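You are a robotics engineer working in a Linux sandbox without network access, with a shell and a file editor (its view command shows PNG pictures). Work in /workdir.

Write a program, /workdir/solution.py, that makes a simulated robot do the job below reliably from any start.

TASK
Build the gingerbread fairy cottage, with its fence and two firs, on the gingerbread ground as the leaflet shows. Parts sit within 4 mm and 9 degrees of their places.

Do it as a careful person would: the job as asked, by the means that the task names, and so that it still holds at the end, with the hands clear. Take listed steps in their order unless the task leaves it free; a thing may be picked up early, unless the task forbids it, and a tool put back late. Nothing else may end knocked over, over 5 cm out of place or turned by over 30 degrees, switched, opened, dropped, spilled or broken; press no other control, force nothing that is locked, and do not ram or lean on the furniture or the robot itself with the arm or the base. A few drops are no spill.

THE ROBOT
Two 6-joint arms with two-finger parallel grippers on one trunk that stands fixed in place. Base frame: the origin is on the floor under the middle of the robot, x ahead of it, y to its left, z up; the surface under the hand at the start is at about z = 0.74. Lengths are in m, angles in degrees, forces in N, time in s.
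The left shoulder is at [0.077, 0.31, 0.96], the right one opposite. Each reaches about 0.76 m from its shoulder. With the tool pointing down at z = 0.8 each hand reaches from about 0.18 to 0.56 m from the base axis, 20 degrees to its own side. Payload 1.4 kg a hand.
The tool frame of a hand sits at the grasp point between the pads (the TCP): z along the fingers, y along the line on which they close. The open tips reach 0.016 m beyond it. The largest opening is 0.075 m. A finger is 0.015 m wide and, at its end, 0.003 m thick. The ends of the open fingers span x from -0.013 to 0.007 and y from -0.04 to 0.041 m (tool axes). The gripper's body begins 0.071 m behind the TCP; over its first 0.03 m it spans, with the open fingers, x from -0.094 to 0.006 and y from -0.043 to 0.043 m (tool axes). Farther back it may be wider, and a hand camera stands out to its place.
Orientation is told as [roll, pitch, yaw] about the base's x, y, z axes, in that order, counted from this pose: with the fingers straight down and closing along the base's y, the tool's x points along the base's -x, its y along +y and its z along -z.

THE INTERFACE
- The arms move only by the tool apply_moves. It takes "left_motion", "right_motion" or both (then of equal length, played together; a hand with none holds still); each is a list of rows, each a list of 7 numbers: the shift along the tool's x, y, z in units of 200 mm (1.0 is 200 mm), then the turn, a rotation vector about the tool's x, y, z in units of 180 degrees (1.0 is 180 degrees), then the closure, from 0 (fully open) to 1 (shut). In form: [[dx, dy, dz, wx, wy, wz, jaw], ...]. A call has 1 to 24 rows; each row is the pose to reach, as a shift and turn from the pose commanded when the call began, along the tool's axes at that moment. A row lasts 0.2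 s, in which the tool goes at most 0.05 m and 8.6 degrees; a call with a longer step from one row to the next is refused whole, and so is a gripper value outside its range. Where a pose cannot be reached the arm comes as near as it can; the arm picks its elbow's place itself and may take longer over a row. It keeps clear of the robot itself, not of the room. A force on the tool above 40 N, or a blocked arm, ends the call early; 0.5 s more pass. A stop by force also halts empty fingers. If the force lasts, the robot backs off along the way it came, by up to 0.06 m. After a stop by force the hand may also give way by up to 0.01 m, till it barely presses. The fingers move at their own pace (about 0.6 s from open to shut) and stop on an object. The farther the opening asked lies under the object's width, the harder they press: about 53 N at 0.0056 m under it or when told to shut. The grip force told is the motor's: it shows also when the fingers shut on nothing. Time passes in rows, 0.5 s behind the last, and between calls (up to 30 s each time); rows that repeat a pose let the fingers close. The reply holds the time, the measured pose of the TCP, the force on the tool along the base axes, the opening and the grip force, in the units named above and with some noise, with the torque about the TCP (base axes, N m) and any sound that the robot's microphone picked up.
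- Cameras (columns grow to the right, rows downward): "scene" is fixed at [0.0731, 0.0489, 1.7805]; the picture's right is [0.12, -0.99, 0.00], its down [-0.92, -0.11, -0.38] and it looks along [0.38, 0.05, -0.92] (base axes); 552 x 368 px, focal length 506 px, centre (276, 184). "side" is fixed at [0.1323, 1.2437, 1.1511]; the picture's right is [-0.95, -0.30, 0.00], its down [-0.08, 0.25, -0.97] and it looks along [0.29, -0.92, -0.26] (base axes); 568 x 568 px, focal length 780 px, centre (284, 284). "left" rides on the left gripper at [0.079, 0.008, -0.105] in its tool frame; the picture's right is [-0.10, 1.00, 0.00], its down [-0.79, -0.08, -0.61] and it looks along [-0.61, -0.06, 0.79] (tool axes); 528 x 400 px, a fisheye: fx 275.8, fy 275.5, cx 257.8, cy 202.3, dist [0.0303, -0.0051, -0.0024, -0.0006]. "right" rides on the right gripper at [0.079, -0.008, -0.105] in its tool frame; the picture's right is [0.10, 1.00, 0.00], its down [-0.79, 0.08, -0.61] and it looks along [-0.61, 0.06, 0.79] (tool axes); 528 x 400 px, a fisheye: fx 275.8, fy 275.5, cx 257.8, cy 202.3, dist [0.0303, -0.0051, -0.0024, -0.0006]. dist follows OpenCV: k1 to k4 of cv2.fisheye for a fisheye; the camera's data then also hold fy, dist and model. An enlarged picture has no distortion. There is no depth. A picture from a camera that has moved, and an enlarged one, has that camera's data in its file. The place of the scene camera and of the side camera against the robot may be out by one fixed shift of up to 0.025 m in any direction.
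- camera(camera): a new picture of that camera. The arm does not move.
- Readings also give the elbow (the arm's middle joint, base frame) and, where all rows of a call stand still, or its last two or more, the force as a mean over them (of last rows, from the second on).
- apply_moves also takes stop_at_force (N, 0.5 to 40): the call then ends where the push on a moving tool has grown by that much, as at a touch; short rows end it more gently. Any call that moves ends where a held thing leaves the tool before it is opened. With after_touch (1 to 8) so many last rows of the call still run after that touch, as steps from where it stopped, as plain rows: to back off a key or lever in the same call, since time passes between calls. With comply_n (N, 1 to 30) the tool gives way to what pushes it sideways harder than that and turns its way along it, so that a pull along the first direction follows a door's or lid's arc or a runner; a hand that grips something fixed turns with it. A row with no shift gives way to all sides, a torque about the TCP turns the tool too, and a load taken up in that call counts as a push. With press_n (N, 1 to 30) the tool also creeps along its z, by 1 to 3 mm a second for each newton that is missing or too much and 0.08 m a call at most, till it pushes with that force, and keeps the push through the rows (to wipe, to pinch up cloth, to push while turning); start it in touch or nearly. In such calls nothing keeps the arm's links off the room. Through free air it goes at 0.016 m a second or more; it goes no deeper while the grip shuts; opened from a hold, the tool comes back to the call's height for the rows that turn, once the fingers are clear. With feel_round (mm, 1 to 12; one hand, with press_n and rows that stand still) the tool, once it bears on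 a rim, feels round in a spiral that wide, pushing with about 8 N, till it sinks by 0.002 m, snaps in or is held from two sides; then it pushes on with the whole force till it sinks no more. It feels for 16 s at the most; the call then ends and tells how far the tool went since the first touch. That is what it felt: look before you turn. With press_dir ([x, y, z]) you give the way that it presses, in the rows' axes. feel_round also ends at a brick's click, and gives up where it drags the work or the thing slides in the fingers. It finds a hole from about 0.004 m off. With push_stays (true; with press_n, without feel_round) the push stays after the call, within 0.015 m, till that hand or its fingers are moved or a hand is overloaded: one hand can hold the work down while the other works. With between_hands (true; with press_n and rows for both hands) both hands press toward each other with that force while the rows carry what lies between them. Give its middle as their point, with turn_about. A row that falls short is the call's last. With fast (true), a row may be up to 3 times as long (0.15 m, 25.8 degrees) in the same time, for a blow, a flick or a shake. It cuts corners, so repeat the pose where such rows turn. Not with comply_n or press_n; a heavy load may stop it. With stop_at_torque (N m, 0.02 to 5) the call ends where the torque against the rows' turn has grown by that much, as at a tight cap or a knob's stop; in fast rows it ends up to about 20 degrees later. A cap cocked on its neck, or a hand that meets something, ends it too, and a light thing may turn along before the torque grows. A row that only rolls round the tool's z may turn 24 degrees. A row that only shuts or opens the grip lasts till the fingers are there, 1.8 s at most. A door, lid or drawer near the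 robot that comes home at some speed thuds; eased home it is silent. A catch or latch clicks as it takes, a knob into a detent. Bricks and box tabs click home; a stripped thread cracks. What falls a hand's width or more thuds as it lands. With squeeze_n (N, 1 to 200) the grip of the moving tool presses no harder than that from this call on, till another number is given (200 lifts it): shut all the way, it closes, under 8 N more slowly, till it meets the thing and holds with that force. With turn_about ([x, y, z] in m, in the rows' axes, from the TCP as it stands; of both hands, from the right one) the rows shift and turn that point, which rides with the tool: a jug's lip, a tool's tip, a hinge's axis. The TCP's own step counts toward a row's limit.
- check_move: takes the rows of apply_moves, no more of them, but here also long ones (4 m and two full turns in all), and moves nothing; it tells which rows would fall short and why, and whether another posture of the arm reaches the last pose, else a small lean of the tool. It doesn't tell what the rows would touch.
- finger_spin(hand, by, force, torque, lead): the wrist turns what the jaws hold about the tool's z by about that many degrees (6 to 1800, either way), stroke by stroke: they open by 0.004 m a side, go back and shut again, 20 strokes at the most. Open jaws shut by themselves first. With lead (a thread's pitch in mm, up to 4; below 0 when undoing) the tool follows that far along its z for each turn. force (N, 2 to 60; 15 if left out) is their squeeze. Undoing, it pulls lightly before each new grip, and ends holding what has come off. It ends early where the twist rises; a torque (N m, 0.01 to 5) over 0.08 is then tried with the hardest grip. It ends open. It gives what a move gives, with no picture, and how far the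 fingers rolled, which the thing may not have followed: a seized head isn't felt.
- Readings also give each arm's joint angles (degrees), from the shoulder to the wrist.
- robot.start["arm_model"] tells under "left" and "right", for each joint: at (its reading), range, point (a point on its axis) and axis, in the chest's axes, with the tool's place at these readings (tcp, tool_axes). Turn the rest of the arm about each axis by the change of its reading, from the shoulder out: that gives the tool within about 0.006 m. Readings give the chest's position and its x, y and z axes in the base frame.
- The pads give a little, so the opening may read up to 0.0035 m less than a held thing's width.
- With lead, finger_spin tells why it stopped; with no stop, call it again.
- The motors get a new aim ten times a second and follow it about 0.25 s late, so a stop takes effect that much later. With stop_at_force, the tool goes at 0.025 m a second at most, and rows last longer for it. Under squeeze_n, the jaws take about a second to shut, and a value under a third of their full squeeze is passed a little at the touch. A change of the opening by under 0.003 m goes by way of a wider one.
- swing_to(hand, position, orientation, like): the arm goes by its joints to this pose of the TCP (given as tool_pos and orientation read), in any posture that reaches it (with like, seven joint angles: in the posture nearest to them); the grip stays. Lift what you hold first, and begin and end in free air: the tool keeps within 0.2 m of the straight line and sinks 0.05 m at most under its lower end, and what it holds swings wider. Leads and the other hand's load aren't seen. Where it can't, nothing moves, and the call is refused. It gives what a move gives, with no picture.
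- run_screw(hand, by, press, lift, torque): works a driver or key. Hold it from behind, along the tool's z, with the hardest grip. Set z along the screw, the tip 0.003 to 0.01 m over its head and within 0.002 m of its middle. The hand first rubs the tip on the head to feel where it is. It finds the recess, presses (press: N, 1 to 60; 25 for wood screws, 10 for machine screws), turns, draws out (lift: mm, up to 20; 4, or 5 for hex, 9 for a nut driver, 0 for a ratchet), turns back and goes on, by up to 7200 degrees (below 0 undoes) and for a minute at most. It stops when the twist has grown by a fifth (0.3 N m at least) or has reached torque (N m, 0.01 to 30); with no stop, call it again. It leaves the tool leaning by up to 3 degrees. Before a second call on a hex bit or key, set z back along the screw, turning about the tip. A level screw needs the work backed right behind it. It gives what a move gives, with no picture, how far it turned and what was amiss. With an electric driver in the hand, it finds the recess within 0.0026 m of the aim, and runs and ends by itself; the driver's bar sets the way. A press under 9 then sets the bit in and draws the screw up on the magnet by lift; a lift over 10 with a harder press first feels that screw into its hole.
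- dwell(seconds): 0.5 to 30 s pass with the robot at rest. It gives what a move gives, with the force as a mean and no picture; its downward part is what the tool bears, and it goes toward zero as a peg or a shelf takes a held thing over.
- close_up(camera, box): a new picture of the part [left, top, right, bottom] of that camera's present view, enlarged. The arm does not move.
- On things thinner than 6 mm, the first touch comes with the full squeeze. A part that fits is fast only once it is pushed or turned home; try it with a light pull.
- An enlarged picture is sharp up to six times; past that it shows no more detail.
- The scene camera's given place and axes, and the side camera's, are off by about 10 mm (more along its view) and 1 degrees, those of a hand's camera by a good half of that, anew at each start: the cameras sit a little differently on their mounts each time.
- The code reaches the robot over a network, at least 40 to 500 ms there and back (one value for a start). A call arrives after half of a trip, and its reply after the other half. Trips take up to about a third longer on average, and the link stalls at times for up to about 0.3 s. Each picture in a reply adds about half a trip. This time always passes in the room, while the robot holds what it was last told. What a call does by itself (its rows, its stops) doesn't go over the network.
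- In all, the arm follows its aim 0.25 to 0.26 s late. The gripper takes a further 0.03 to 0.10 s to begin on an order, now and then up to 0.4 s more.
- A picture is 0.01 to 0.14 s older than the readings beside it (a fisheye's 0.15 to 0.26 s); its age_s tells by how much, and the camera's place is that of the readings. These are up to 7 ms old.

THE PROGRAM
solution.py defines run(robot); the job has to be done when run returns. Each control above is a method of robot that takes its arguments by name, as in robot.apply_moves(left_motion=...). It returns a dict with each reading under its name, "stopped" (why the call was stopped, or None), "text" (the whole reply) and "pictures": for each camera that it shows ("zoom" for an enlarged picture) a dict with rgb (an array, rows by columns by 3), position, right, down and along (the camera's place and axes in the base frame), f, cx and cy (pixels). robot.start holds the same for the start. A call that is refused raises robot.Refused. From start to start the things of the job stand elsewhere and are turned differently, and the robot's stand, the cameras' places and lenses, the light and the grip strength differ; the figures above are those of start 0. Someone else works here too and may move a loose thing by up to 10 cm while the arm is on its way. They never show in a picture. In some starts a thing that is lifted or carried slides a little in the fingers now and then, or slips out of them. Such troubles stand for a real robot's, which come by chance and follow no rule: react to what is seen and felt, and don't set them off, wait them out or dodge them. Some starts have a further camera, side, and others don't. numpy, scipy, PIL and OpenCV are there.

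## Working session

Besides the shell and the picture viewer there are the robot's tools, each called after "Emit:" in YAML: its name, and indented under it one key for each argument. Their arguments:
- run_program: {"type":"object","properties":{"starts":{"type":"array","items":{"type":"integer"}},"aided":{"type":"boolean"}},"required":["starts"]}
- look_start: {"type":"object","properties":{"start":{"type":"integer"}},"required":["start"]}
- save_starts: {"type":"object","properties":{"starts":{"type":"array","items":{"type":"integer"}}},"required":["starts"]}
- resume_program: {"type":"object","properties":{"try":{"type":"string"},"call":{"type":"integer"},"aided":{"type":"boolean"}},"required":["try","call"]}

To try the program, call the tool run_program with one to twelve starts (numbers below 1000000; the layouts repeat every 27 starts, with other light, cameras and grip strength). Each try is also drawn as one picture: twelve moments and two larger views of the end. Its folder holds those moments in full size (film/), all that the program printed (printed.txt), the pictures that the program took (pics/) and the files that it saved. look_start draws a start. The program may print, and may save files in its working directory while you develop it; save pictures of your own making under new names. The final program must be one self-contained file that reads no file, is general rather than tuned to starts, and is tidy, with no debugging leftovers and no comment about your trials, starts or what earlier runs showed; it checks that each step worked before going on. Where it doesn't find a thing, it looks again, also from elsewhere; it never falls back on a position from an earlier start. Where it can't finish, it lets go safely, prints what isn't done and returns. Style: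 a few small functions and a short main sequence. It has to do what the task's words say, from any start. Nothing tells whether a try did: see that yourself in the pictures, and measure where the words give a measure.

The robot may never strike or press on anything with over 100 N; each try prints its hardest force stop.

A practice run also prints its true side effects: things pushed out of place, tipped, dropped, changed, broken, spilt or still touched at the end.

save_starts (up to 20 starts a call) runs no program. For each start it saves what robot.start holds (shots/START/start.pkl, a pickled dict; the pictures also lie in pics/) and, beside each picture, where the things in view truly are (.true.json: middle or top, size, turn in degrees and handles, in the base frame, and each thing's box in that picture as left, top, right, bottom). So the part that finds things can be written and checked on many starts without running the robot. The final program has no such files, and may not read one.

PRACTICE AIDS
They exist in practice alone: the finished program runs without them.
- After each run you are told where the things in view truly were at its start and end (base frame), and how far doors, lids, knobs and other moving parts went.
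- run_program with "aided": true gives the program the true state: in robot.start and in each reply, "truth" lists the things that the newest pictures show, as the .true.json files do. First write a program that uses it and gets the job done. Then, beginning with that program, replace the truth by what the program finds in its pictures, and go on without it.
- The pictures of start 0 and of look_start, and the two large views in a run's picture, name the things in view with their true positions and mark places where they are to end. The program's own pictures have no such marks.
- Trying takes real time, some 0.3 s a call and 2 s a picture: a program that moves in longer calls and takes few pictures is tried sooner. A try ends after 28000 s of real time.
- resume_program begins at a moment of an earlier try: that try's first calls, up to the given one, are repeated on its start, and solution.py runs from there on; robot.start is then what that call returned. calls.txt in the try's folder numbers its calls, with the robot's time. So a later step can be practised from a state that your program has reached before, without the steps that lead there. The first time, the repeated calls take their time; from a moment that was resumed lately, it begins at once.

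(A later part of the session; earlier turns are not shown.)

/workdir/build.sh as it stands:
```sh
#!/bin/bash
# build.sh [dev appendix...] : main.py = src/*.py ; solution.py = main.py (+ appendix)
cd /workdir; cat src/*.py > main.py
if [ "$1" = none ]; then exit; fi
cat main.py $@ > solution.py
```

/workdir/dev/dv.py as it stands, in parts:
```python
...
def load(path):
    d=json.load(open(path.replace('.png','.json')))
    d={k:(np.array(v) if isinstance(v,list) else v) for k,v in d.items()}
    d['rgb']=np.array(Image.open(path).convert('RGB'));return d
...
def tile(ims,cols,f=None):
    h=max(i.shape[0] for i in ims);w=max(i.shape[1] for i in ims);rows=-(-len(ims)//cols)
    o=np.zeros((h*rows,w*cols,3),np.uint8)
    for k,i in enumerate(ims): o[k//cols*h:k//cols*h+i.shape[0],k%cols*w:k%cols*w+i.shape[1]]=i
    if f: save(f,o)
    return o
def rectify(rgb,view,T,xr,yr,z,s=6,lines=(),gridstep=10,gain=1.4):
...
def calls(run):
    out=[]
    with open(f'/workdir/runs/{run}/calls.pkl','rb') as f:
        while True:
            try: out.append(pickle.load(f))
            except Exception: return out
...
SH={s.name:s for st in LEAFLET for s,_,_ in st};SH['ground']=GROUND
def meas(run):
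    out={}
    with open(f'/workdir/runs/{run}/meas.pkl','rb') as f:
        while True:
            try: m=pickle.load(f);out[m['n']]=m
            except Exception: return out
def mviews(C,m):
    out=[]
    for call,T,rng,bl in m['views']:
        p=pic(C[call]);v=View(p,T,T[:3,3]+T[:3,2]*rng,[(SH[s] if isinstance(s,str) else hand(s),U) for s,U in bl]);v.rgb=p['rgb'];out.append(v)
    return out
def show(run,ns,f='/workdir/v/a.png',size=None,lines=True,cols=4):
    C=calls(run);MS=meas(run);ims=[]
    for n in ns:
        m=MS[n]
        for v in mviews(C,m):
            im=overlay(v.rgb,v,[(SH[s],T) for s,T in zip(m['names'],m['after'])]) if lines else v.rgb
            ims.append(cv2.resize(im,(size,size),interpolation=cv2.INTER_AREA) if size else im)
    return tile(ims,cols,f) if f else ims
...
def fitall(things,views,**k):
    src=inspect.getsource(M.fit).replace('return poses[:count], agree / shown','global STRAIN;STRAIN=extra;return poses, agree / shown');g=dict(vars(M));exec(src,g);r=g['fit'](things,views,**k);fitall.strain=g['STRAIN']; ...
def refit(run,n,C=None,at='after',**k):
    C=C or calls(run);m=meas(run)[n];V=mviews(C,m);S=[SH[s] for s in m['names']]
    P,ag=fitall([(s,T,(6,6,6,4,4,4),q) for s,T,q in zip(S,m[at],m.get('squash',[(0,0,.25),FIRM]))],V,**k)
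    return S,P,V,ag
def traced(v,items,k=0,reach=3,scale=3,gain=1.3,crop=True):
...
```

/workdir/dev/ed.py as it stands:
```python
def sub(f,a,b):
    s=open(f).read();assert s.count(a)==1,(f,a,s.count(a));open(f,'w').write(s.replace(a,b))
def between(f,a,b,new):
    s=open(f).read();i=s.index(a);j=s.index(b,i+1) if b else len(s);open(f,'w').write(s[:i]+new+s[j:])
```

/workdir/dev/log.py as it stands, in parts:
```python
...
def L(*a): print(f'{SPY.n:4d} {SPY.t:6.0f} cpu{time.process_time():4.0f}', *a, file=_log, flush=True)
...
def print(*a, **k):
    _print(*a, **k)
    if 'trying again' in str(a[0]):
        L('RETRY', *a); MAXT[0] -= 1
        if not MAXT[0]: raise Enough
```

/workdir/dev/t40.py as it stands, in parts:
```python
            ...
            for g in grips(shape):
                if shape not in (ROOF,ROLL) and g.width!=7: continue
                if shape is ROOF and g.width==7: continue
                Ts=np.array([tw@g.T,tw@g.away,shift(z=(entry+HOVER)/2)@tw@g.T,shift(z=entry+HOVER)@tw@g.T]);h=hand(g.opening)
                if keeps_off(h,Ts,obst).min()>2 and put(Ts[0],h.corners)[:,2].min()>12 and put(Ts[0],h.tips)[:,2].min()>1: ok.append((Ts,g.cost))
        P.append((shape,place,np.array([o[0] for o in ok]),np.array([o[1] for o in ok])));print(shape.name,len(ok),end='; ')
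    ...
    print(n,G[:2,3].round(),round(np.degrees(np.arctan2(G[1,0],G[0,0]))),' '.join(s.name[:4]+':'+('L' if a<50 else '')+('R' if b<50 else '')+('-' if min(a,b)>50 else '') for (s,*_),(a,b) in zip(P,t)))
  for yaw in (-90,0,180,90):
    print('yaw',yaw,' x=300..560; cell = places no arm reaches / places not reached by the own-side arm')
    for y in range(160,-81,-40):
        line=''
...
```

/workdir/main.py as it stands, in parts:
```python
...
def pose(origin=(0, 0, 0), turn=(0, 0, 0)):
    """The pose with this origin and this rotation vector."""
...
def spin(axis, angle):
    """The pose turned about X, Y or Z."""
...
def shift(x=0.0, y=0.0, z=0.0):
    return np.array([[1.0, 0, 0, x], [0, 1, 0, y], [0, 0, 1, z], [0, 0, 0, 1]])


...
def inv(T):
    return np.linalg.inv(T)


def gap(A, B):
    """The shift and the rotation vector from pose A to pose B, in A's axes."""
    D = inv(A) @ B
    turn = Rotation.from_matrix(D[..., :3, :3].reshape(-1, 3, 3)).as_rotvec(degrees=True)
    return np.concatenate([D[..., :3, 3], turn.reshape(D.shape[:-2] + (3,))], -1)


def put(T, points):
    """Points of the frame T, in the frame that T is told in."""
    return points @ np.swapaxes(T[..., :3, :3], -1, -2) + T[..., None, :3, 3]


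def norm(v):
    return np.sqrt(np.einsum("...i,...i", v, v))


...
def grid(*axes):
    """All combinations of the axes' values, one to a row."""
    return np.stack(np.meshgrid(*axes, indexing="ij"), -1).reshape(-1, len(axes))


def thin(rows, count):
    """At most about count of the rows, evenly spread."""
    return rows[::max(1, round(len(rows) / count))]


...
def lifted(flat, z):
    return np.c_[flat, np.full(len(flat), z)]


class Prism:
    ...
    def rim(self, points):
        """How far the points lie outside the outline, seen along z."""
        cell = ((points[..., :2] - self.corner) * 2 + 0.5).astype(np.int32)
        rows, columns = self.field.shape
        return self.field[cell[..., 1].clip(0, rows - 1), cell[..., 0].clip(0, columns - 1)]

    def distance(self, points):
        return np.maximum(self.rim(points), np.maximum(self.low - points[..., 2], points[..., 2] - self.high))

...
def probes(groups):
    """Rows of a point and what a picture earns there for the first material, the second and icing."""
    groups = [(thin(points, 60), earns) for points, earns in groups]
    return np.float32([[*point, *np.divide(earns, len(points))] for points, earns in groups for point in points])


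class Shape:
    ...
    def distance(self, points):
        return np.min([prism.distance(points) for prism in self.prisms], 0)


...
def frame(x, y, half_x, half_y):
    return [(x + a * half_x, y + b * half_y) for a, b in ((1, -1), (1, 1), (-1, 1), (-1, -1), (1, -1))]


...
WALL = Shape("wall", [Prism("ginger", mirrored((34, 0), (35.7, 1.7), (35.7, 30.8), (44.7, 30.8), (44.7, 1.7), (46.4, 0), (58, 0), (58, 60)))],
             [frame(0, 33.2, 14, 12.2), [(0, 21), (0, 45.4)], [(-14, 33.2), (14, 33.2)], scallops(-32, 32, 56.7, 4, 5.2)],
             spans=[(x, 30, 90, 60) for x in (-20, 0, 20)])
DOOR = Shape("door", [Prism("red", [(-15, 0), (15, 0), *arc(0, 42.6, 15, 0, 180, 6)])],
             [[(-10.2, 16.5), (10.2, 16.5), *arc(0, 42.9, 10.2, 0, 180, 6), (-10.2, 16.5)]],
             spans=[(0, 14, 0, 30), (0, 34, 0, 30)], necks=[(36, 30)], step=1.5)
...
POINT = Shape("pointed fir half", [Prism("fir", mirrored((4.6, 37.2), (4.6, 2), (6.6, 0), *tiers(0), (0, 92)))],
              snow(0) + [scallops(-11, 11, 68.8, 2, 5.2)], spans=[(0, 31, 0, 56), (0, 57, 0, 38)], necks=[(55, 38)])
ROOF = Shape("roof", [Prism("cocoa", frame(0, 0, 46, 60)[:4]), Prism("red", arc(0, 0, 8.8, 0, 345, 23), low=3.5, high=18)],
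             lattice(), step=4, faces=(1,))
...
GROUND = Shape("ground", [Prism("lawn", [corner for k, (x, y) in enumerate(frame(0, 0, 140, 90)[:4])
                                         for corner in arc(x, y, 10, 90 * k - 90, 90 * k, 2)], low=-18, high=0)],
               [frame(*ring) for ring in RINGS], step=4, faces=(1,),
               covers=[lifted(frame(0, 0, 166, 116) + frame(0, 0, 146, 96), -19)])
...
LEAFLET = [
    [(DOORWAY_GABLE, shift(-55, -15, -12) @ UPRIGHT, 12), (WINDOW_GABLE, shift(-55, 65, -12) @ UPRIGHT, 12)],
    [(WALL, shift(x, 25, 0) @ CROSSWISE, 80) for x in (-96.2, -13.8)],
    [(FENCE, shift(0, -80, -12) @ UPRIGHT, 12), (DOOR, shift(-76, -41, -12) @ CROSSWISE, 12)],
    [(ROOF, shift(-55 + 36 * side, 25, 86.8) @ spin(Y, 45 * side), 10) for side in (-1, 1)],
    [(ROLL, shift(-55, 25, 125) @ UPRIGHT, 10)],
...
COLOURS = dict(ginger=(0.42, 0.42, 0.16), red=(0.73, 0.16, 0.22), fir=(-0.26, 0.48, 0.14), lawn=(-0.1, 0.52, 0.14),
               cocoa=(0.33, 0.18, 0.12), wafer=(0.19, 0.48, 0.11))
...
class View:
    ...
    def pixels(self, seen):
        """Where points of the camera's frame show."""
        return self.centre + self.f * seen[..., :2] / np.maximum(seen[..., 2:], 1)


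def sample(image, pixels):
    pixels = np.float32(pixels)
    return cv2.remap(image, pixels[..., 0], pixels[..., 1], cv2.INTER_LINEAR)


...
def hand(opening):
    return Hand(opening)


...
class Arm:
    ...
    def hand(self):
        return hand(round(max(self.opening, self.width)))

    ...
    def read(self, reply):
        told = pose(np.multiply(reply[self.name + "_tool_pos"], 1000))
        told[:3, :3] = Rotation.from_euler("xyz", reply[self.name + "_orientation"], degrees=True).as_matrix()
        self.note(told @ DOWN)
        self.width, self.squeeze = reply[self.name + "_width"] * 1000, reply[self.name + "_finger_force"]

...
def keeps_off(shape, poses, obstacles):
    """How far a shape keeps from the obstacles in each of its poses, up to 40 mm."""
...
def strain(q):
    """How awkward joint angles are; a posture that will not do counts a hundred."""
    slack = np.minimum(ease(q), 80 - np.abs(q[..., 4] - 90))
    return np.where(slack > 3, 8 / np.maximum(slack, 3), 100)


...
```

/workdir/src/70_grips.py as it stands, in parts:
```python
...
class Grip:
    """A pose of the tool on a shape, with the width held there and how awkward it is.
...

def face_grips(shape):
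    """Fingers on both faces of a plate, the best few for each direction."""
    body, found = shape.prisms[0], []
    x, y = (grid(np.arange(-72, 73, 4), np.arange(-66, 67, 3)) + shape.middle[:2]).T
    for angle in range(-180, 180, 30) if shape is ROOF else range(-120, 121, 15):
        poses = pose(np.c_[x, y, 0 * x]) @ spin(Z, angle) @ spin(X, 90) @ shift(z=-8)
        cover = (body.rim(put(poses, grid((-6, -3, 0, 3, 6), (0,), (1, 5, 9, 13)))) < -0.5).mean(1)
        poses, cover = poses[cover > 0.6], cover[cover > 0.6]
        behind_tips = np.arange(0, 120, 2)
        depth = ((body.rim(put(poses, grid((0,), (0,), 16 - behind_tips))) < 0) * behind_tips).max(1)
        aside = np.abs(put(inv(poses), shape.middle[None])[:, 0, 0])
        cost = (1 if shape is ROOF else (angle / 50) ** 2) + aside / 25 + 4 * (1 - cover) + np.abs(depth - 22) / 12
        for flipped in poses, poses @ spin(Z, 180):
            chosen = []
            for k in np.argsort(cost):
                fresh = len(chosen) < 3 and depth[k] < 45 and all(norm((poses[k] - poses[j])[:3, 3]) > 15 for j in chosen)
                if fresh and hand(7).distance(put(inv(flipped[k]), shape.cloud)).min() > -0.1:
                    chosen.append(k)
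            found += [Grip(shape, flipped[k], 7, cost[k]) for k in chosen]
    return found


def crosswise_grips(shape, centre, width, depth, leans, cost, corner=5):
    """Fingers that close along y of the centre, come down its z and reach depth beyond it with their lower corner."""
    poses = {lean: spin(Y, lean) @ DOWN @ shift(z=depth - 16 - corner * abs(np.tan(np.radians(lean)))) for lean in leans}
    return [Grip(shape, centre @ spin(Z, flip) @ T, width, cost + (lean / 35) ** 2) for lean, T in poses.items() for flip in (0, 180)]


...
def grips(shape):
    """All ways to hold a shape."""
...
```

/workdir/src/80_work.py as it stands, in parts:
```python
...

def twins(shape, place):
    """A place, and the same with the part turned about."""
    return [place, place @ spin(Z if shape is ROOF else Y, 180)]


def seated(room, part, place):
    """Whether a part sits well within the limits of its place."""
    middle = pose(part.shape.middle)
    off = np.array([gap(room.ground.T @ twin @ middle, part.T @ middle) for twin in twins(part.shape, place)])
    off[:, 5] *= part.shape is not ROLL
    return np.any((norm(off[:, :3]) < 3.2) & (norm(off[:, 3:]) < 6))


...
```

```bash
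cd /workdir && python3 - <<'E'
import json,glob,collections
d=collections.defaultdict(list)
for n in range(14):
    seen={}
    for f in glob.glob(f'shots/{n}/pics/*.true.json'):
        for t in json.load(open(f))['things']: seen[tuple(t['centre'])]=t
    for t in seen.values():
        if not any(k in t['name'] for k in('gable','wall','door','fence','half','cottage roof','ground')) or 'rack' in t['name']: d[t['name']].append((n,round(t['centre'][0]*1e3),round(t['centre'][1]*1e3),round(t.get('foot_top_z',[0,0])[1]*1e3),t.get('size'),t.get('tilt')))
for k,v in d.items(): print(k,v[0][4],' '.join(f'{n}:({x},{y},{z})' for n,x,y,z,s,t in v))
E
```

```text
wafer ridge roll [0.013, 0.12, 0.013] 0:(301,-168,765) 1:(366,-278,762) 2:(604,-14,753) 3:(635,-107,753) 4:(354,-15,753) 5:(302,-120,762) 6:(364,-176,756) 7:(648,-346,753) 8:(289,-143,784) 9:(529,-337,753) 10:(627,-235,753) 11:(665,-317,753) 12:(260,-122,755) 13:(306,1,753)
marble roof board [0.28, 0.1, 0.008] 0:(329,371,748) 1:(348,456,748) 3:(352,483,748) 4:(388,370,748) 5:(345,435,748) 6:(268,362,748) 8:(284,331,748) 9:(241,284,748) 10:(344,348,748) 12:(335,431,748) 13:(339,419,748)
moss brownie [0.05, 0.085, 0.02] 0:(388,-430,768) 1:(388,-430,768) 2:(438,-380,768) 3:(388,-380,768) 4:(438,-480,768) 5:(388,-430,768) 6:(338,-480,768) 7:(388,-430,768) 8:(338,-480,768) 10:(388,-530,768) 12:(388,-430,768) 13:(388,-430,768)
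green brownie box right front ear None 2:(395,-591,0)
marble brownie board [0.1, 0.24, 0.008] 7:(448,-430,748)
marble wafer board [0.16, 0.06, 0.016] 9:(248,-280,756) 11:(248,-280,756)
fir drying rack [0.21, 0.15, 0.018] 11:(395,-292,758)
```

```bash
cd /workdir && python3 - <<'E'
exec(open('dev/ed.py').read())
between('src/70_grips.py','def face_grips','def crosswise_grips','''def crowds(shape):
    """For each way in which a shape is built in: the obstacles that stand close by then, in the shape's frame."""
    items = [item for step in LEAFLET for item in step]
    for k, (other, place, _) in enumerate(items):
        for twin in twins(shape, place) if other is shape and shape in (WALL, DOOR, POINT) else ():
            points = put(inv(twin), np.concatenate([put(T, built.cloud) for built, T, _ in items[:k]]))
            yield lifted(points[(shape.distance(points) < 45) & (points[:, 1] > 25)], 0)


def face_grips(shape):
    """Fingers on both faces of a plate: for each direction the best few, and the best that fit among its neighbours."""
    body, found, neighbours = shape.prisms[0], [], list(crowds(shape))[:2]
    x, y = (grid(np.arange(-72, 73, 3), np.arange(-66, 67, 3)) + shape.middle[:2]).T
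    for angle in range(-180, 180, 30) if shape is ROOF else (-120, -105, -90, -75, -60, *range(-48, 49, 8), 60, 75, 90, 105, 120):
        poses = pose(np.c_[x, y, 0 * x]) @ spin(Z, angle) @ spin(X, 90) @ shift(z=-8)
        cover = (body.rim(put(poses, grid((-6, -3, 0, 3, 6), (0,), (1, 5, 9, 13)))) < -0.5).mean(1)
        poses, cover = poses[cover > 0.6], cover[cover > 0.6]
        behind_tips = np.arange(0, 120, 2)
        depth = ((body.rim(put(poses, grid((0,), (0,), 16 - behind_tips))) < 0) * behind_tips).max(1)
        aside = np.abs(put(inv(poses), shape.middle[None])[:, 0, 0])
        cost = (1 if shape is ROOF else (angle / 50) ** 2) + aside / 25 + 4 * (1 - cover) + np.abs(depth - 22) / 12
        order = np.argsort(cost)
        order = order[depth[order] < 45]
        for flipped in poses, poses @ spin(Z, 180):
            free = order[keeps_off(hand(7), flipped[order], lifted(thin(shape.cloud, 120), 0)) > -0.1]
            chosen = []
            for k in free:
                if len(chosen) < 3 and all(norm((poses[k] - poses[j])[:3, 3]) > 15 for j in chosen):
                    chosen.append(k)
            for crowd in neighbours if len(free) and abs(angle) < 70 else ():
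                space = keeps_off(hand(19), flipped[free], crowd)
                chosen += [free[np.argmin(cost[free] + 10 / np.maximum(space, 0.1))]] * int(space.max() > 3)
            found += [Grip(shape, flipped[k], 7, cost[k]) for k in set(chosen)]
    return found


''')
s=open('src/80_work.py').read();i=s.index('def twins');j=s.index('def seated');t=s[i:j];open('src/80_work.py','w').write(s[:i]+s[j:])
sub('src/70_grips.py','def crowds(shape):',t+'def crowds(shape):')
E
./build.sh none; cd dev; python3 - <<'E'
from dv import *
for s in SH.values():
    if s is GROUND: continue
    t=time.time();g=grips(s);print(s.name,len(g),round(time.time()-t,1),end='; ')
E
sed -i 's/if shape not in (ROOF,ROLL) and g.width!=7: continue/if shape not in (ROOF,ROLL,POINT,FORK) and g.width!=7: continue/; s/put(Ts\[0\],h.corners)\[:,2\].min()>12/put(Ts[0],h.corners)[:,2].min()>8/; s/for yaw in (-90,0,180,90)/for yaw in (-90,0,180)/;s/range(160,-81,-40)/range(160,-41,-40)/' t40.py; python3 t40.py
```

```text
doorway gable 220 1.9; window gable 180 1.5; wall 226 10.0; fence 198 1.1; door 224 5.9; roof 240 1.3; ridge roll 150 0.0; forked fir half 200 1.0; pointed fir half 237 3.0; doorway gable 180; window gable 180; wall 32; wall 32; fence 120; door 33; roof 330; roof 330; ridge roll 284; forked fir half 112; forked fir half 118; pointed fir half 49; pointed fir half 51; 
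0 [470.  77.] -9 door:LR wind:LR wall:LR wall:L fenc:LR door:LR roof:LR roof:- ridg:LR fork:- fork:R poin:- poin:-
1 [528. 126.] -88 door:LR wind:- wall:L wall:L fenc:LR door:L roof:L roof:LR ridg:L fork:LR fork:LR poin:- poin:R
2 [537. 172.] -176 door:L wind:LR wall:- wall:- fenc:L door:- roof:- roof:LR ridg:L fork:LR fork:L poin:LR poin:LR
3 [470. 125.] 11 door:LR wind:LR wall:LR wall:L fenc:LR door:LR roof:LR roof:- ridg:LR fork:L fork:L poin:L poin:-
4 [522.  49.] -90 door:LR wind:- wall:L wall:L fenc:LR door:LR roof:L roof:R ridg:L fork:LR fork:LR poin:R poin:R
5 [526. 104.] -87 door:LR wind:- wall:L wall:L fenc:LR door:L roof:L roof:LR ridg:L fork:LR fork:LR poin:- poin:R
6 [402.  57.] -165 door:LR wind:LR wall:L wall:LR fenc:LR door:L roof:- roof:LR ridg:LR fork:LR fork:LR poin:LR poin:LR
7 [495.  99.] -95 door:LR wind:R wall:L wall:L fenc:LR door:L roof:L roof:LR ridg:L fork:LR fork:LR poin:R poin:LR
8 [476.  65.] -93 door:LR wind:LR wall:L wall:L fenc:LR door:LR roof:L roof:LR ridg:LR fork:LR fork:LR poin:R poin:LR
9 [359. -22.] 11 door:LR wind:LR wall:LR wall:LR fenc:LR door:LR roof:LR roof:LR ridg:LR fork:LR fork:LR poin:LR poin:R
10 [518.  13.] -88 door:LR wind:L wall:L wall:L fenc:LR door:LR roof:L roof:R ridg:LR fork:R fork:LR poin:R poin:R
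11 [402.   6.] -91 door:LR wind:LR wall:L wall:LR fenc:LR door:LR roof:L roof:LR ridg:LR fork:LR fork:LR poin:R poin:LR
12 [498. 110.] -90 door:LR wind:L wall:L wall:L fenc:LR door:L roof:L roof:LR ridg:L fork:LR fork:LR poin:R poin:LR
13 [514.  94.] -90 door:LR wind:- wall:L wall:L fenc:LR door:L roof:L roof:LR ridg:L fork:LR fork:LR poin:R poin:R
yaw -90  x=300..560; cell = places no arm reaches / places not reached by the own-side arm
 160  1/1  1/1  1/1  1/1  1/1  0/1  0/2  0/2  0/2  0/2  1/3  2/4  2/5  2/5 
 120  1/1  0/0  0/0  0/0  0/0  0/0  0/0  0/1  0/2  0/2  0/2  2/4  2/4  2/5 
  80  0/0  0/0  0/0  0/0  0/0  0/0  0/0  0/0  0/0  0/0  0/1  1/3  1/4  2/5 
  40  0/0  0/0  0/0  0/0  0/0  0/0  0/0  0/0  0/0  0/1  0/1  1/2  1/3  3/5 
   0  0/0  0/0  0/0  0/0  0/0  0/0  0/0  0/1  0/1  0/1  0/1  1/2  3/4  3/5 
 -40  0/0  0/0  0/0  0/1  1/2  0/1  0/1  0/1  0/1  0/1  0/2  0/2  3/4  4/5 
yaw 0  x=300..560; cell = places no arm reaches / places not reached by the own-side arm
 160  1/3  0/2  0/3  0/3  0/3  0/3  0/4  0/4  2/5  4/5  5/5  5/6  5/6  5/6 
 120  1/2  0/2  0/2  0/2  0/3  0/3  0/3  1/5  2/5  3/5  5/5  5/5  5/5  6/7 
  80  1/2  0/1  0/1  0/2  0/2  0/2  0/3  2/4  2/5  3/5  5/5  5/5  5/5  6/6 
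  40  1/2  0/1  0/1  0/1  0/1  0/1  0/1  1/3  2/4  3/4  5/5  5/5  6/6  6/6 
   0  1/1  0/0  0/1  0/1  0/1  0/1  1/2  1/2  2/4  3/4  5/5  5/5  6/6  6/6 
 -40  1/1  0/0  0/0  0/0  0/1  0/1  1/2  1/2  2/2  3/4  5/5  5/6  6/6  6/6 
yaw 180  x=300..560; cell = places no arm reaches / places not reached by the own-side arm
 160  0/3  0/3  1/4  1/4  1/4  1/4  1/3  1/4  2/5  2/5  2/5  3/6  4/8  4/8 
 120  0/2  0/2  1/3  1/3  1/2  1/2  1/3  2/4  2/4  2/4  2/5  3/5  4/6  4/6 
  80  0/1  1/2  1/2  1/2  1/2  1/2  1/2  2/3  2/3  2/3  2/4  4/5  4/5  4/6 
  40  1/2  1/2  1/2  1/2  1/2  1/2  2/3  2/3  2/3  2/3  3/4  4/4  4/4  5/6 
   0  0/1  1/2  1/2  1/2  1/2  1/3  2/3  2/3  2/3  2/4  3/4  4/4  4/4  5/5 
 -40  0/1  1/1  1/1  1/2  1/3  1/3  1/3  2/3  2/4  2/4  2/4  4/4  4/4  4/4 
```

```bash
cd /workdir/dev && python3 - <<'E'
from dv import *
R='022_start8';C=calls(R);MS=meas(R)
out=[]
for n in (180,282):
    m=MS[n];V=mviews(C,m);v=V[0 if n==180 else 1];G=m['after'][1]
    loc=put(inv(G),v.T[None,:3,3])[0];print(loc)
    # rectify the side face y=-100 of the lawn
    T=G@shift(0,-100,0)@spin(X,90)
    x0=-20 if n==180 else -110
    out.append(rectify(v.rgb,v,T,(x0,x0+70),(-30,6),0,s=7,gridstep=10))
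m=MS[282];V=mviews(C,m);items=[(SH[s],T) for s,T in zip(m['names'],m['before'])]
a=[traced(v,items,0,reach=3,scale=2,gain=1.6) for v in V]
a=[cv2.resize(i,None,fx=250/i.shape[0],fy=250/i.shape[0]) for i in a]
tile(out+a,2,'/workdir/v/a.png')
S,P,V,ag=refit(R,282,C,at='before');print(ag,fitall.strain[0],gap(m['before'][0],P[0]))
E
```

```text
[-221.96 -231.12  169.35]
[ -74.33 -175.59   70.25]
[[0.18 0.41]
 [0.63 0.52]] [-0.03 -0.   -0.25] [ 1.29 -1.34  0.5   0.31  0.75  0.18]
```

View /workdir/v/a.png

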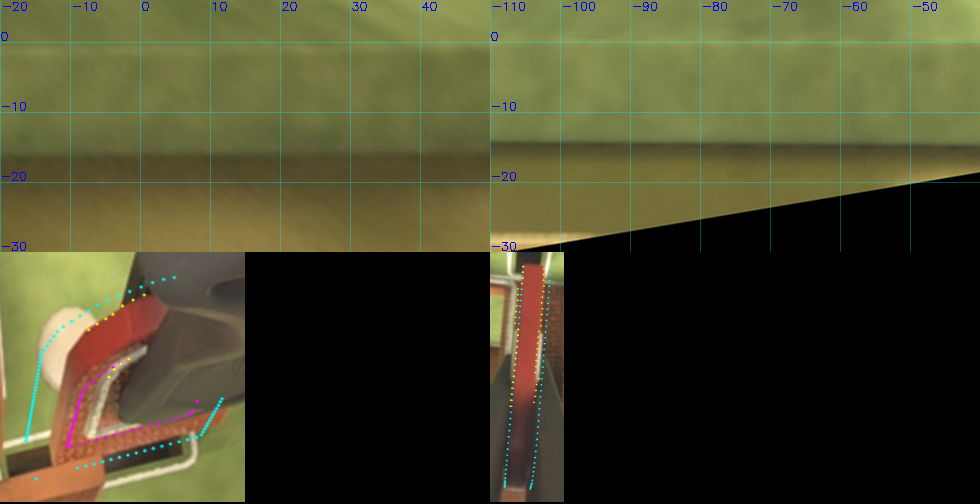

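```bash
cd /workdir/dev && cat ../runs/021_start8/printed.txt | cut -c1-90; python3 - <<'E'
from dv import *
def crop(R,n,k,shape,T,size=300,C=None):
    m=meas(R)[n];v=mviews(C or calls(R),m)[k];px=v.pixels(put(inv(v.T)@T,shape.cloud));c=px.mean(0);h=np.ptp(px,axis=0).max()*.65
    Mx=np.float32([[size/2/h,0,size/2-c[0]*size/2/h],[0,size/2/h,size/2-c[1]*size/2/h]])
    pts=put(inv(v.T)@T,shape.probes[(shape.probes[:,3]>0)&(shape.probes[:,5]<0),:3]);L=sample(v.layers,v.pixels(pts)[None])[0]
    print(R,n,shape.name,np.percentile(L[:,:2],[25,50,75],axis=0).T.ravel(),COLOURS[shape.colour])
    return cv2.warpAffine(v.rgb,Mx,(size,size),flags=cv2.INTER_CUBIC)
ims=[];R='022_start8';C=calls(R);MS=meas(R)
for n,k in ((305,0),(244,0),(104,0)):
    m=MS[n];ims.append(crop(R,n,k,SH[m['names'][0]],m['after'][0],C=C))
R='021_start8';C=calls(R);MS=meas(R);first={}
for n,m in MS.items(): first.setdefault((m['names'][0],tuple((m['after'][0][:2,3]/30).round())),(n,m['after'][0]))
print([(k[0][:4],v[0]) for k,v in first.items()])
for (name,_),(n0,T) in first.items():
    if 'fir' in name:
        for n,m in MS.items():
            if n>n0+15 and len(ims)<6:
                v=mviews(C,m)[-1];px=v.pixels(put(inv(v.T)@T,SH[name].middle[None]))[0]
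                if (px>60).all() and (px<v.rgb.shape[0]-60).all(): ims.append(crop(R,n,-1,SH[name],T,C=C));break
tile(ims,3,'/workdir/v/a.png')
E
```

```text
wall l Q7:47/8 Q7:46/8 Q7:38/8
fenc r G8 H0(6.4) | E4!(4.7) |
wall l H5 E7 G8 H0(6.1) | E4!(5.0) |
door r Q2:55/6 Q2:49/6 Q2:51/6
fork r G0!(6.2) | H5 E3 G4 H0(5.7) |
door l H6 E7 G9 H0(6.7) | E11 G4!(5.0) |
fork r Q7:54/7 Q7:55/8 Q7:55/8
poin r G0(6.3) | H5 E1!(4.7) |
wind l H5 E8 G8 H0(6.4) | E4!(4.8) |
poin r Q2:55/6 Q2:56/2 Q2:50/6
end t=484 calls=243 cpu=50 built=0
022_start8 305 door [0.41 0.54 0.58 0.18 0.19 0.51] (0.73, 0.16, 0.22)
022_start8 244 door [0.23 0.77 0.79 0.22 0.24 0.29] (0.73, 0.16, 0.22)
022_start8 104 window gable [0.35 0.37 0.38 0.35 0.39 0.43] (0.42, 0.42, 0.16)
[('wall', 34), ('fenc', 50), ('wall', 69), ('door', 94), ('fork', 111), ('door', 135), ('fork', 163), ('fork', 166), ('poin', 181), ('wind', 200), ('poin', 226)]
021_start8 181 forked fir half [-0.08 -0.05 -0.02  0.41  0.45  0.48] (-0.26, 0.48, 0.14)
021_start8 226 forked fir half [-0.07 -0.04  0.02  0.32  0.35  0.37] (-0.26, 0.48, 0.14)
021_start8 226 forked fir half [-0.05 -0.03  0.07  0.31  0.35  0.37] (-0.26, 0.48, 0.14)
```

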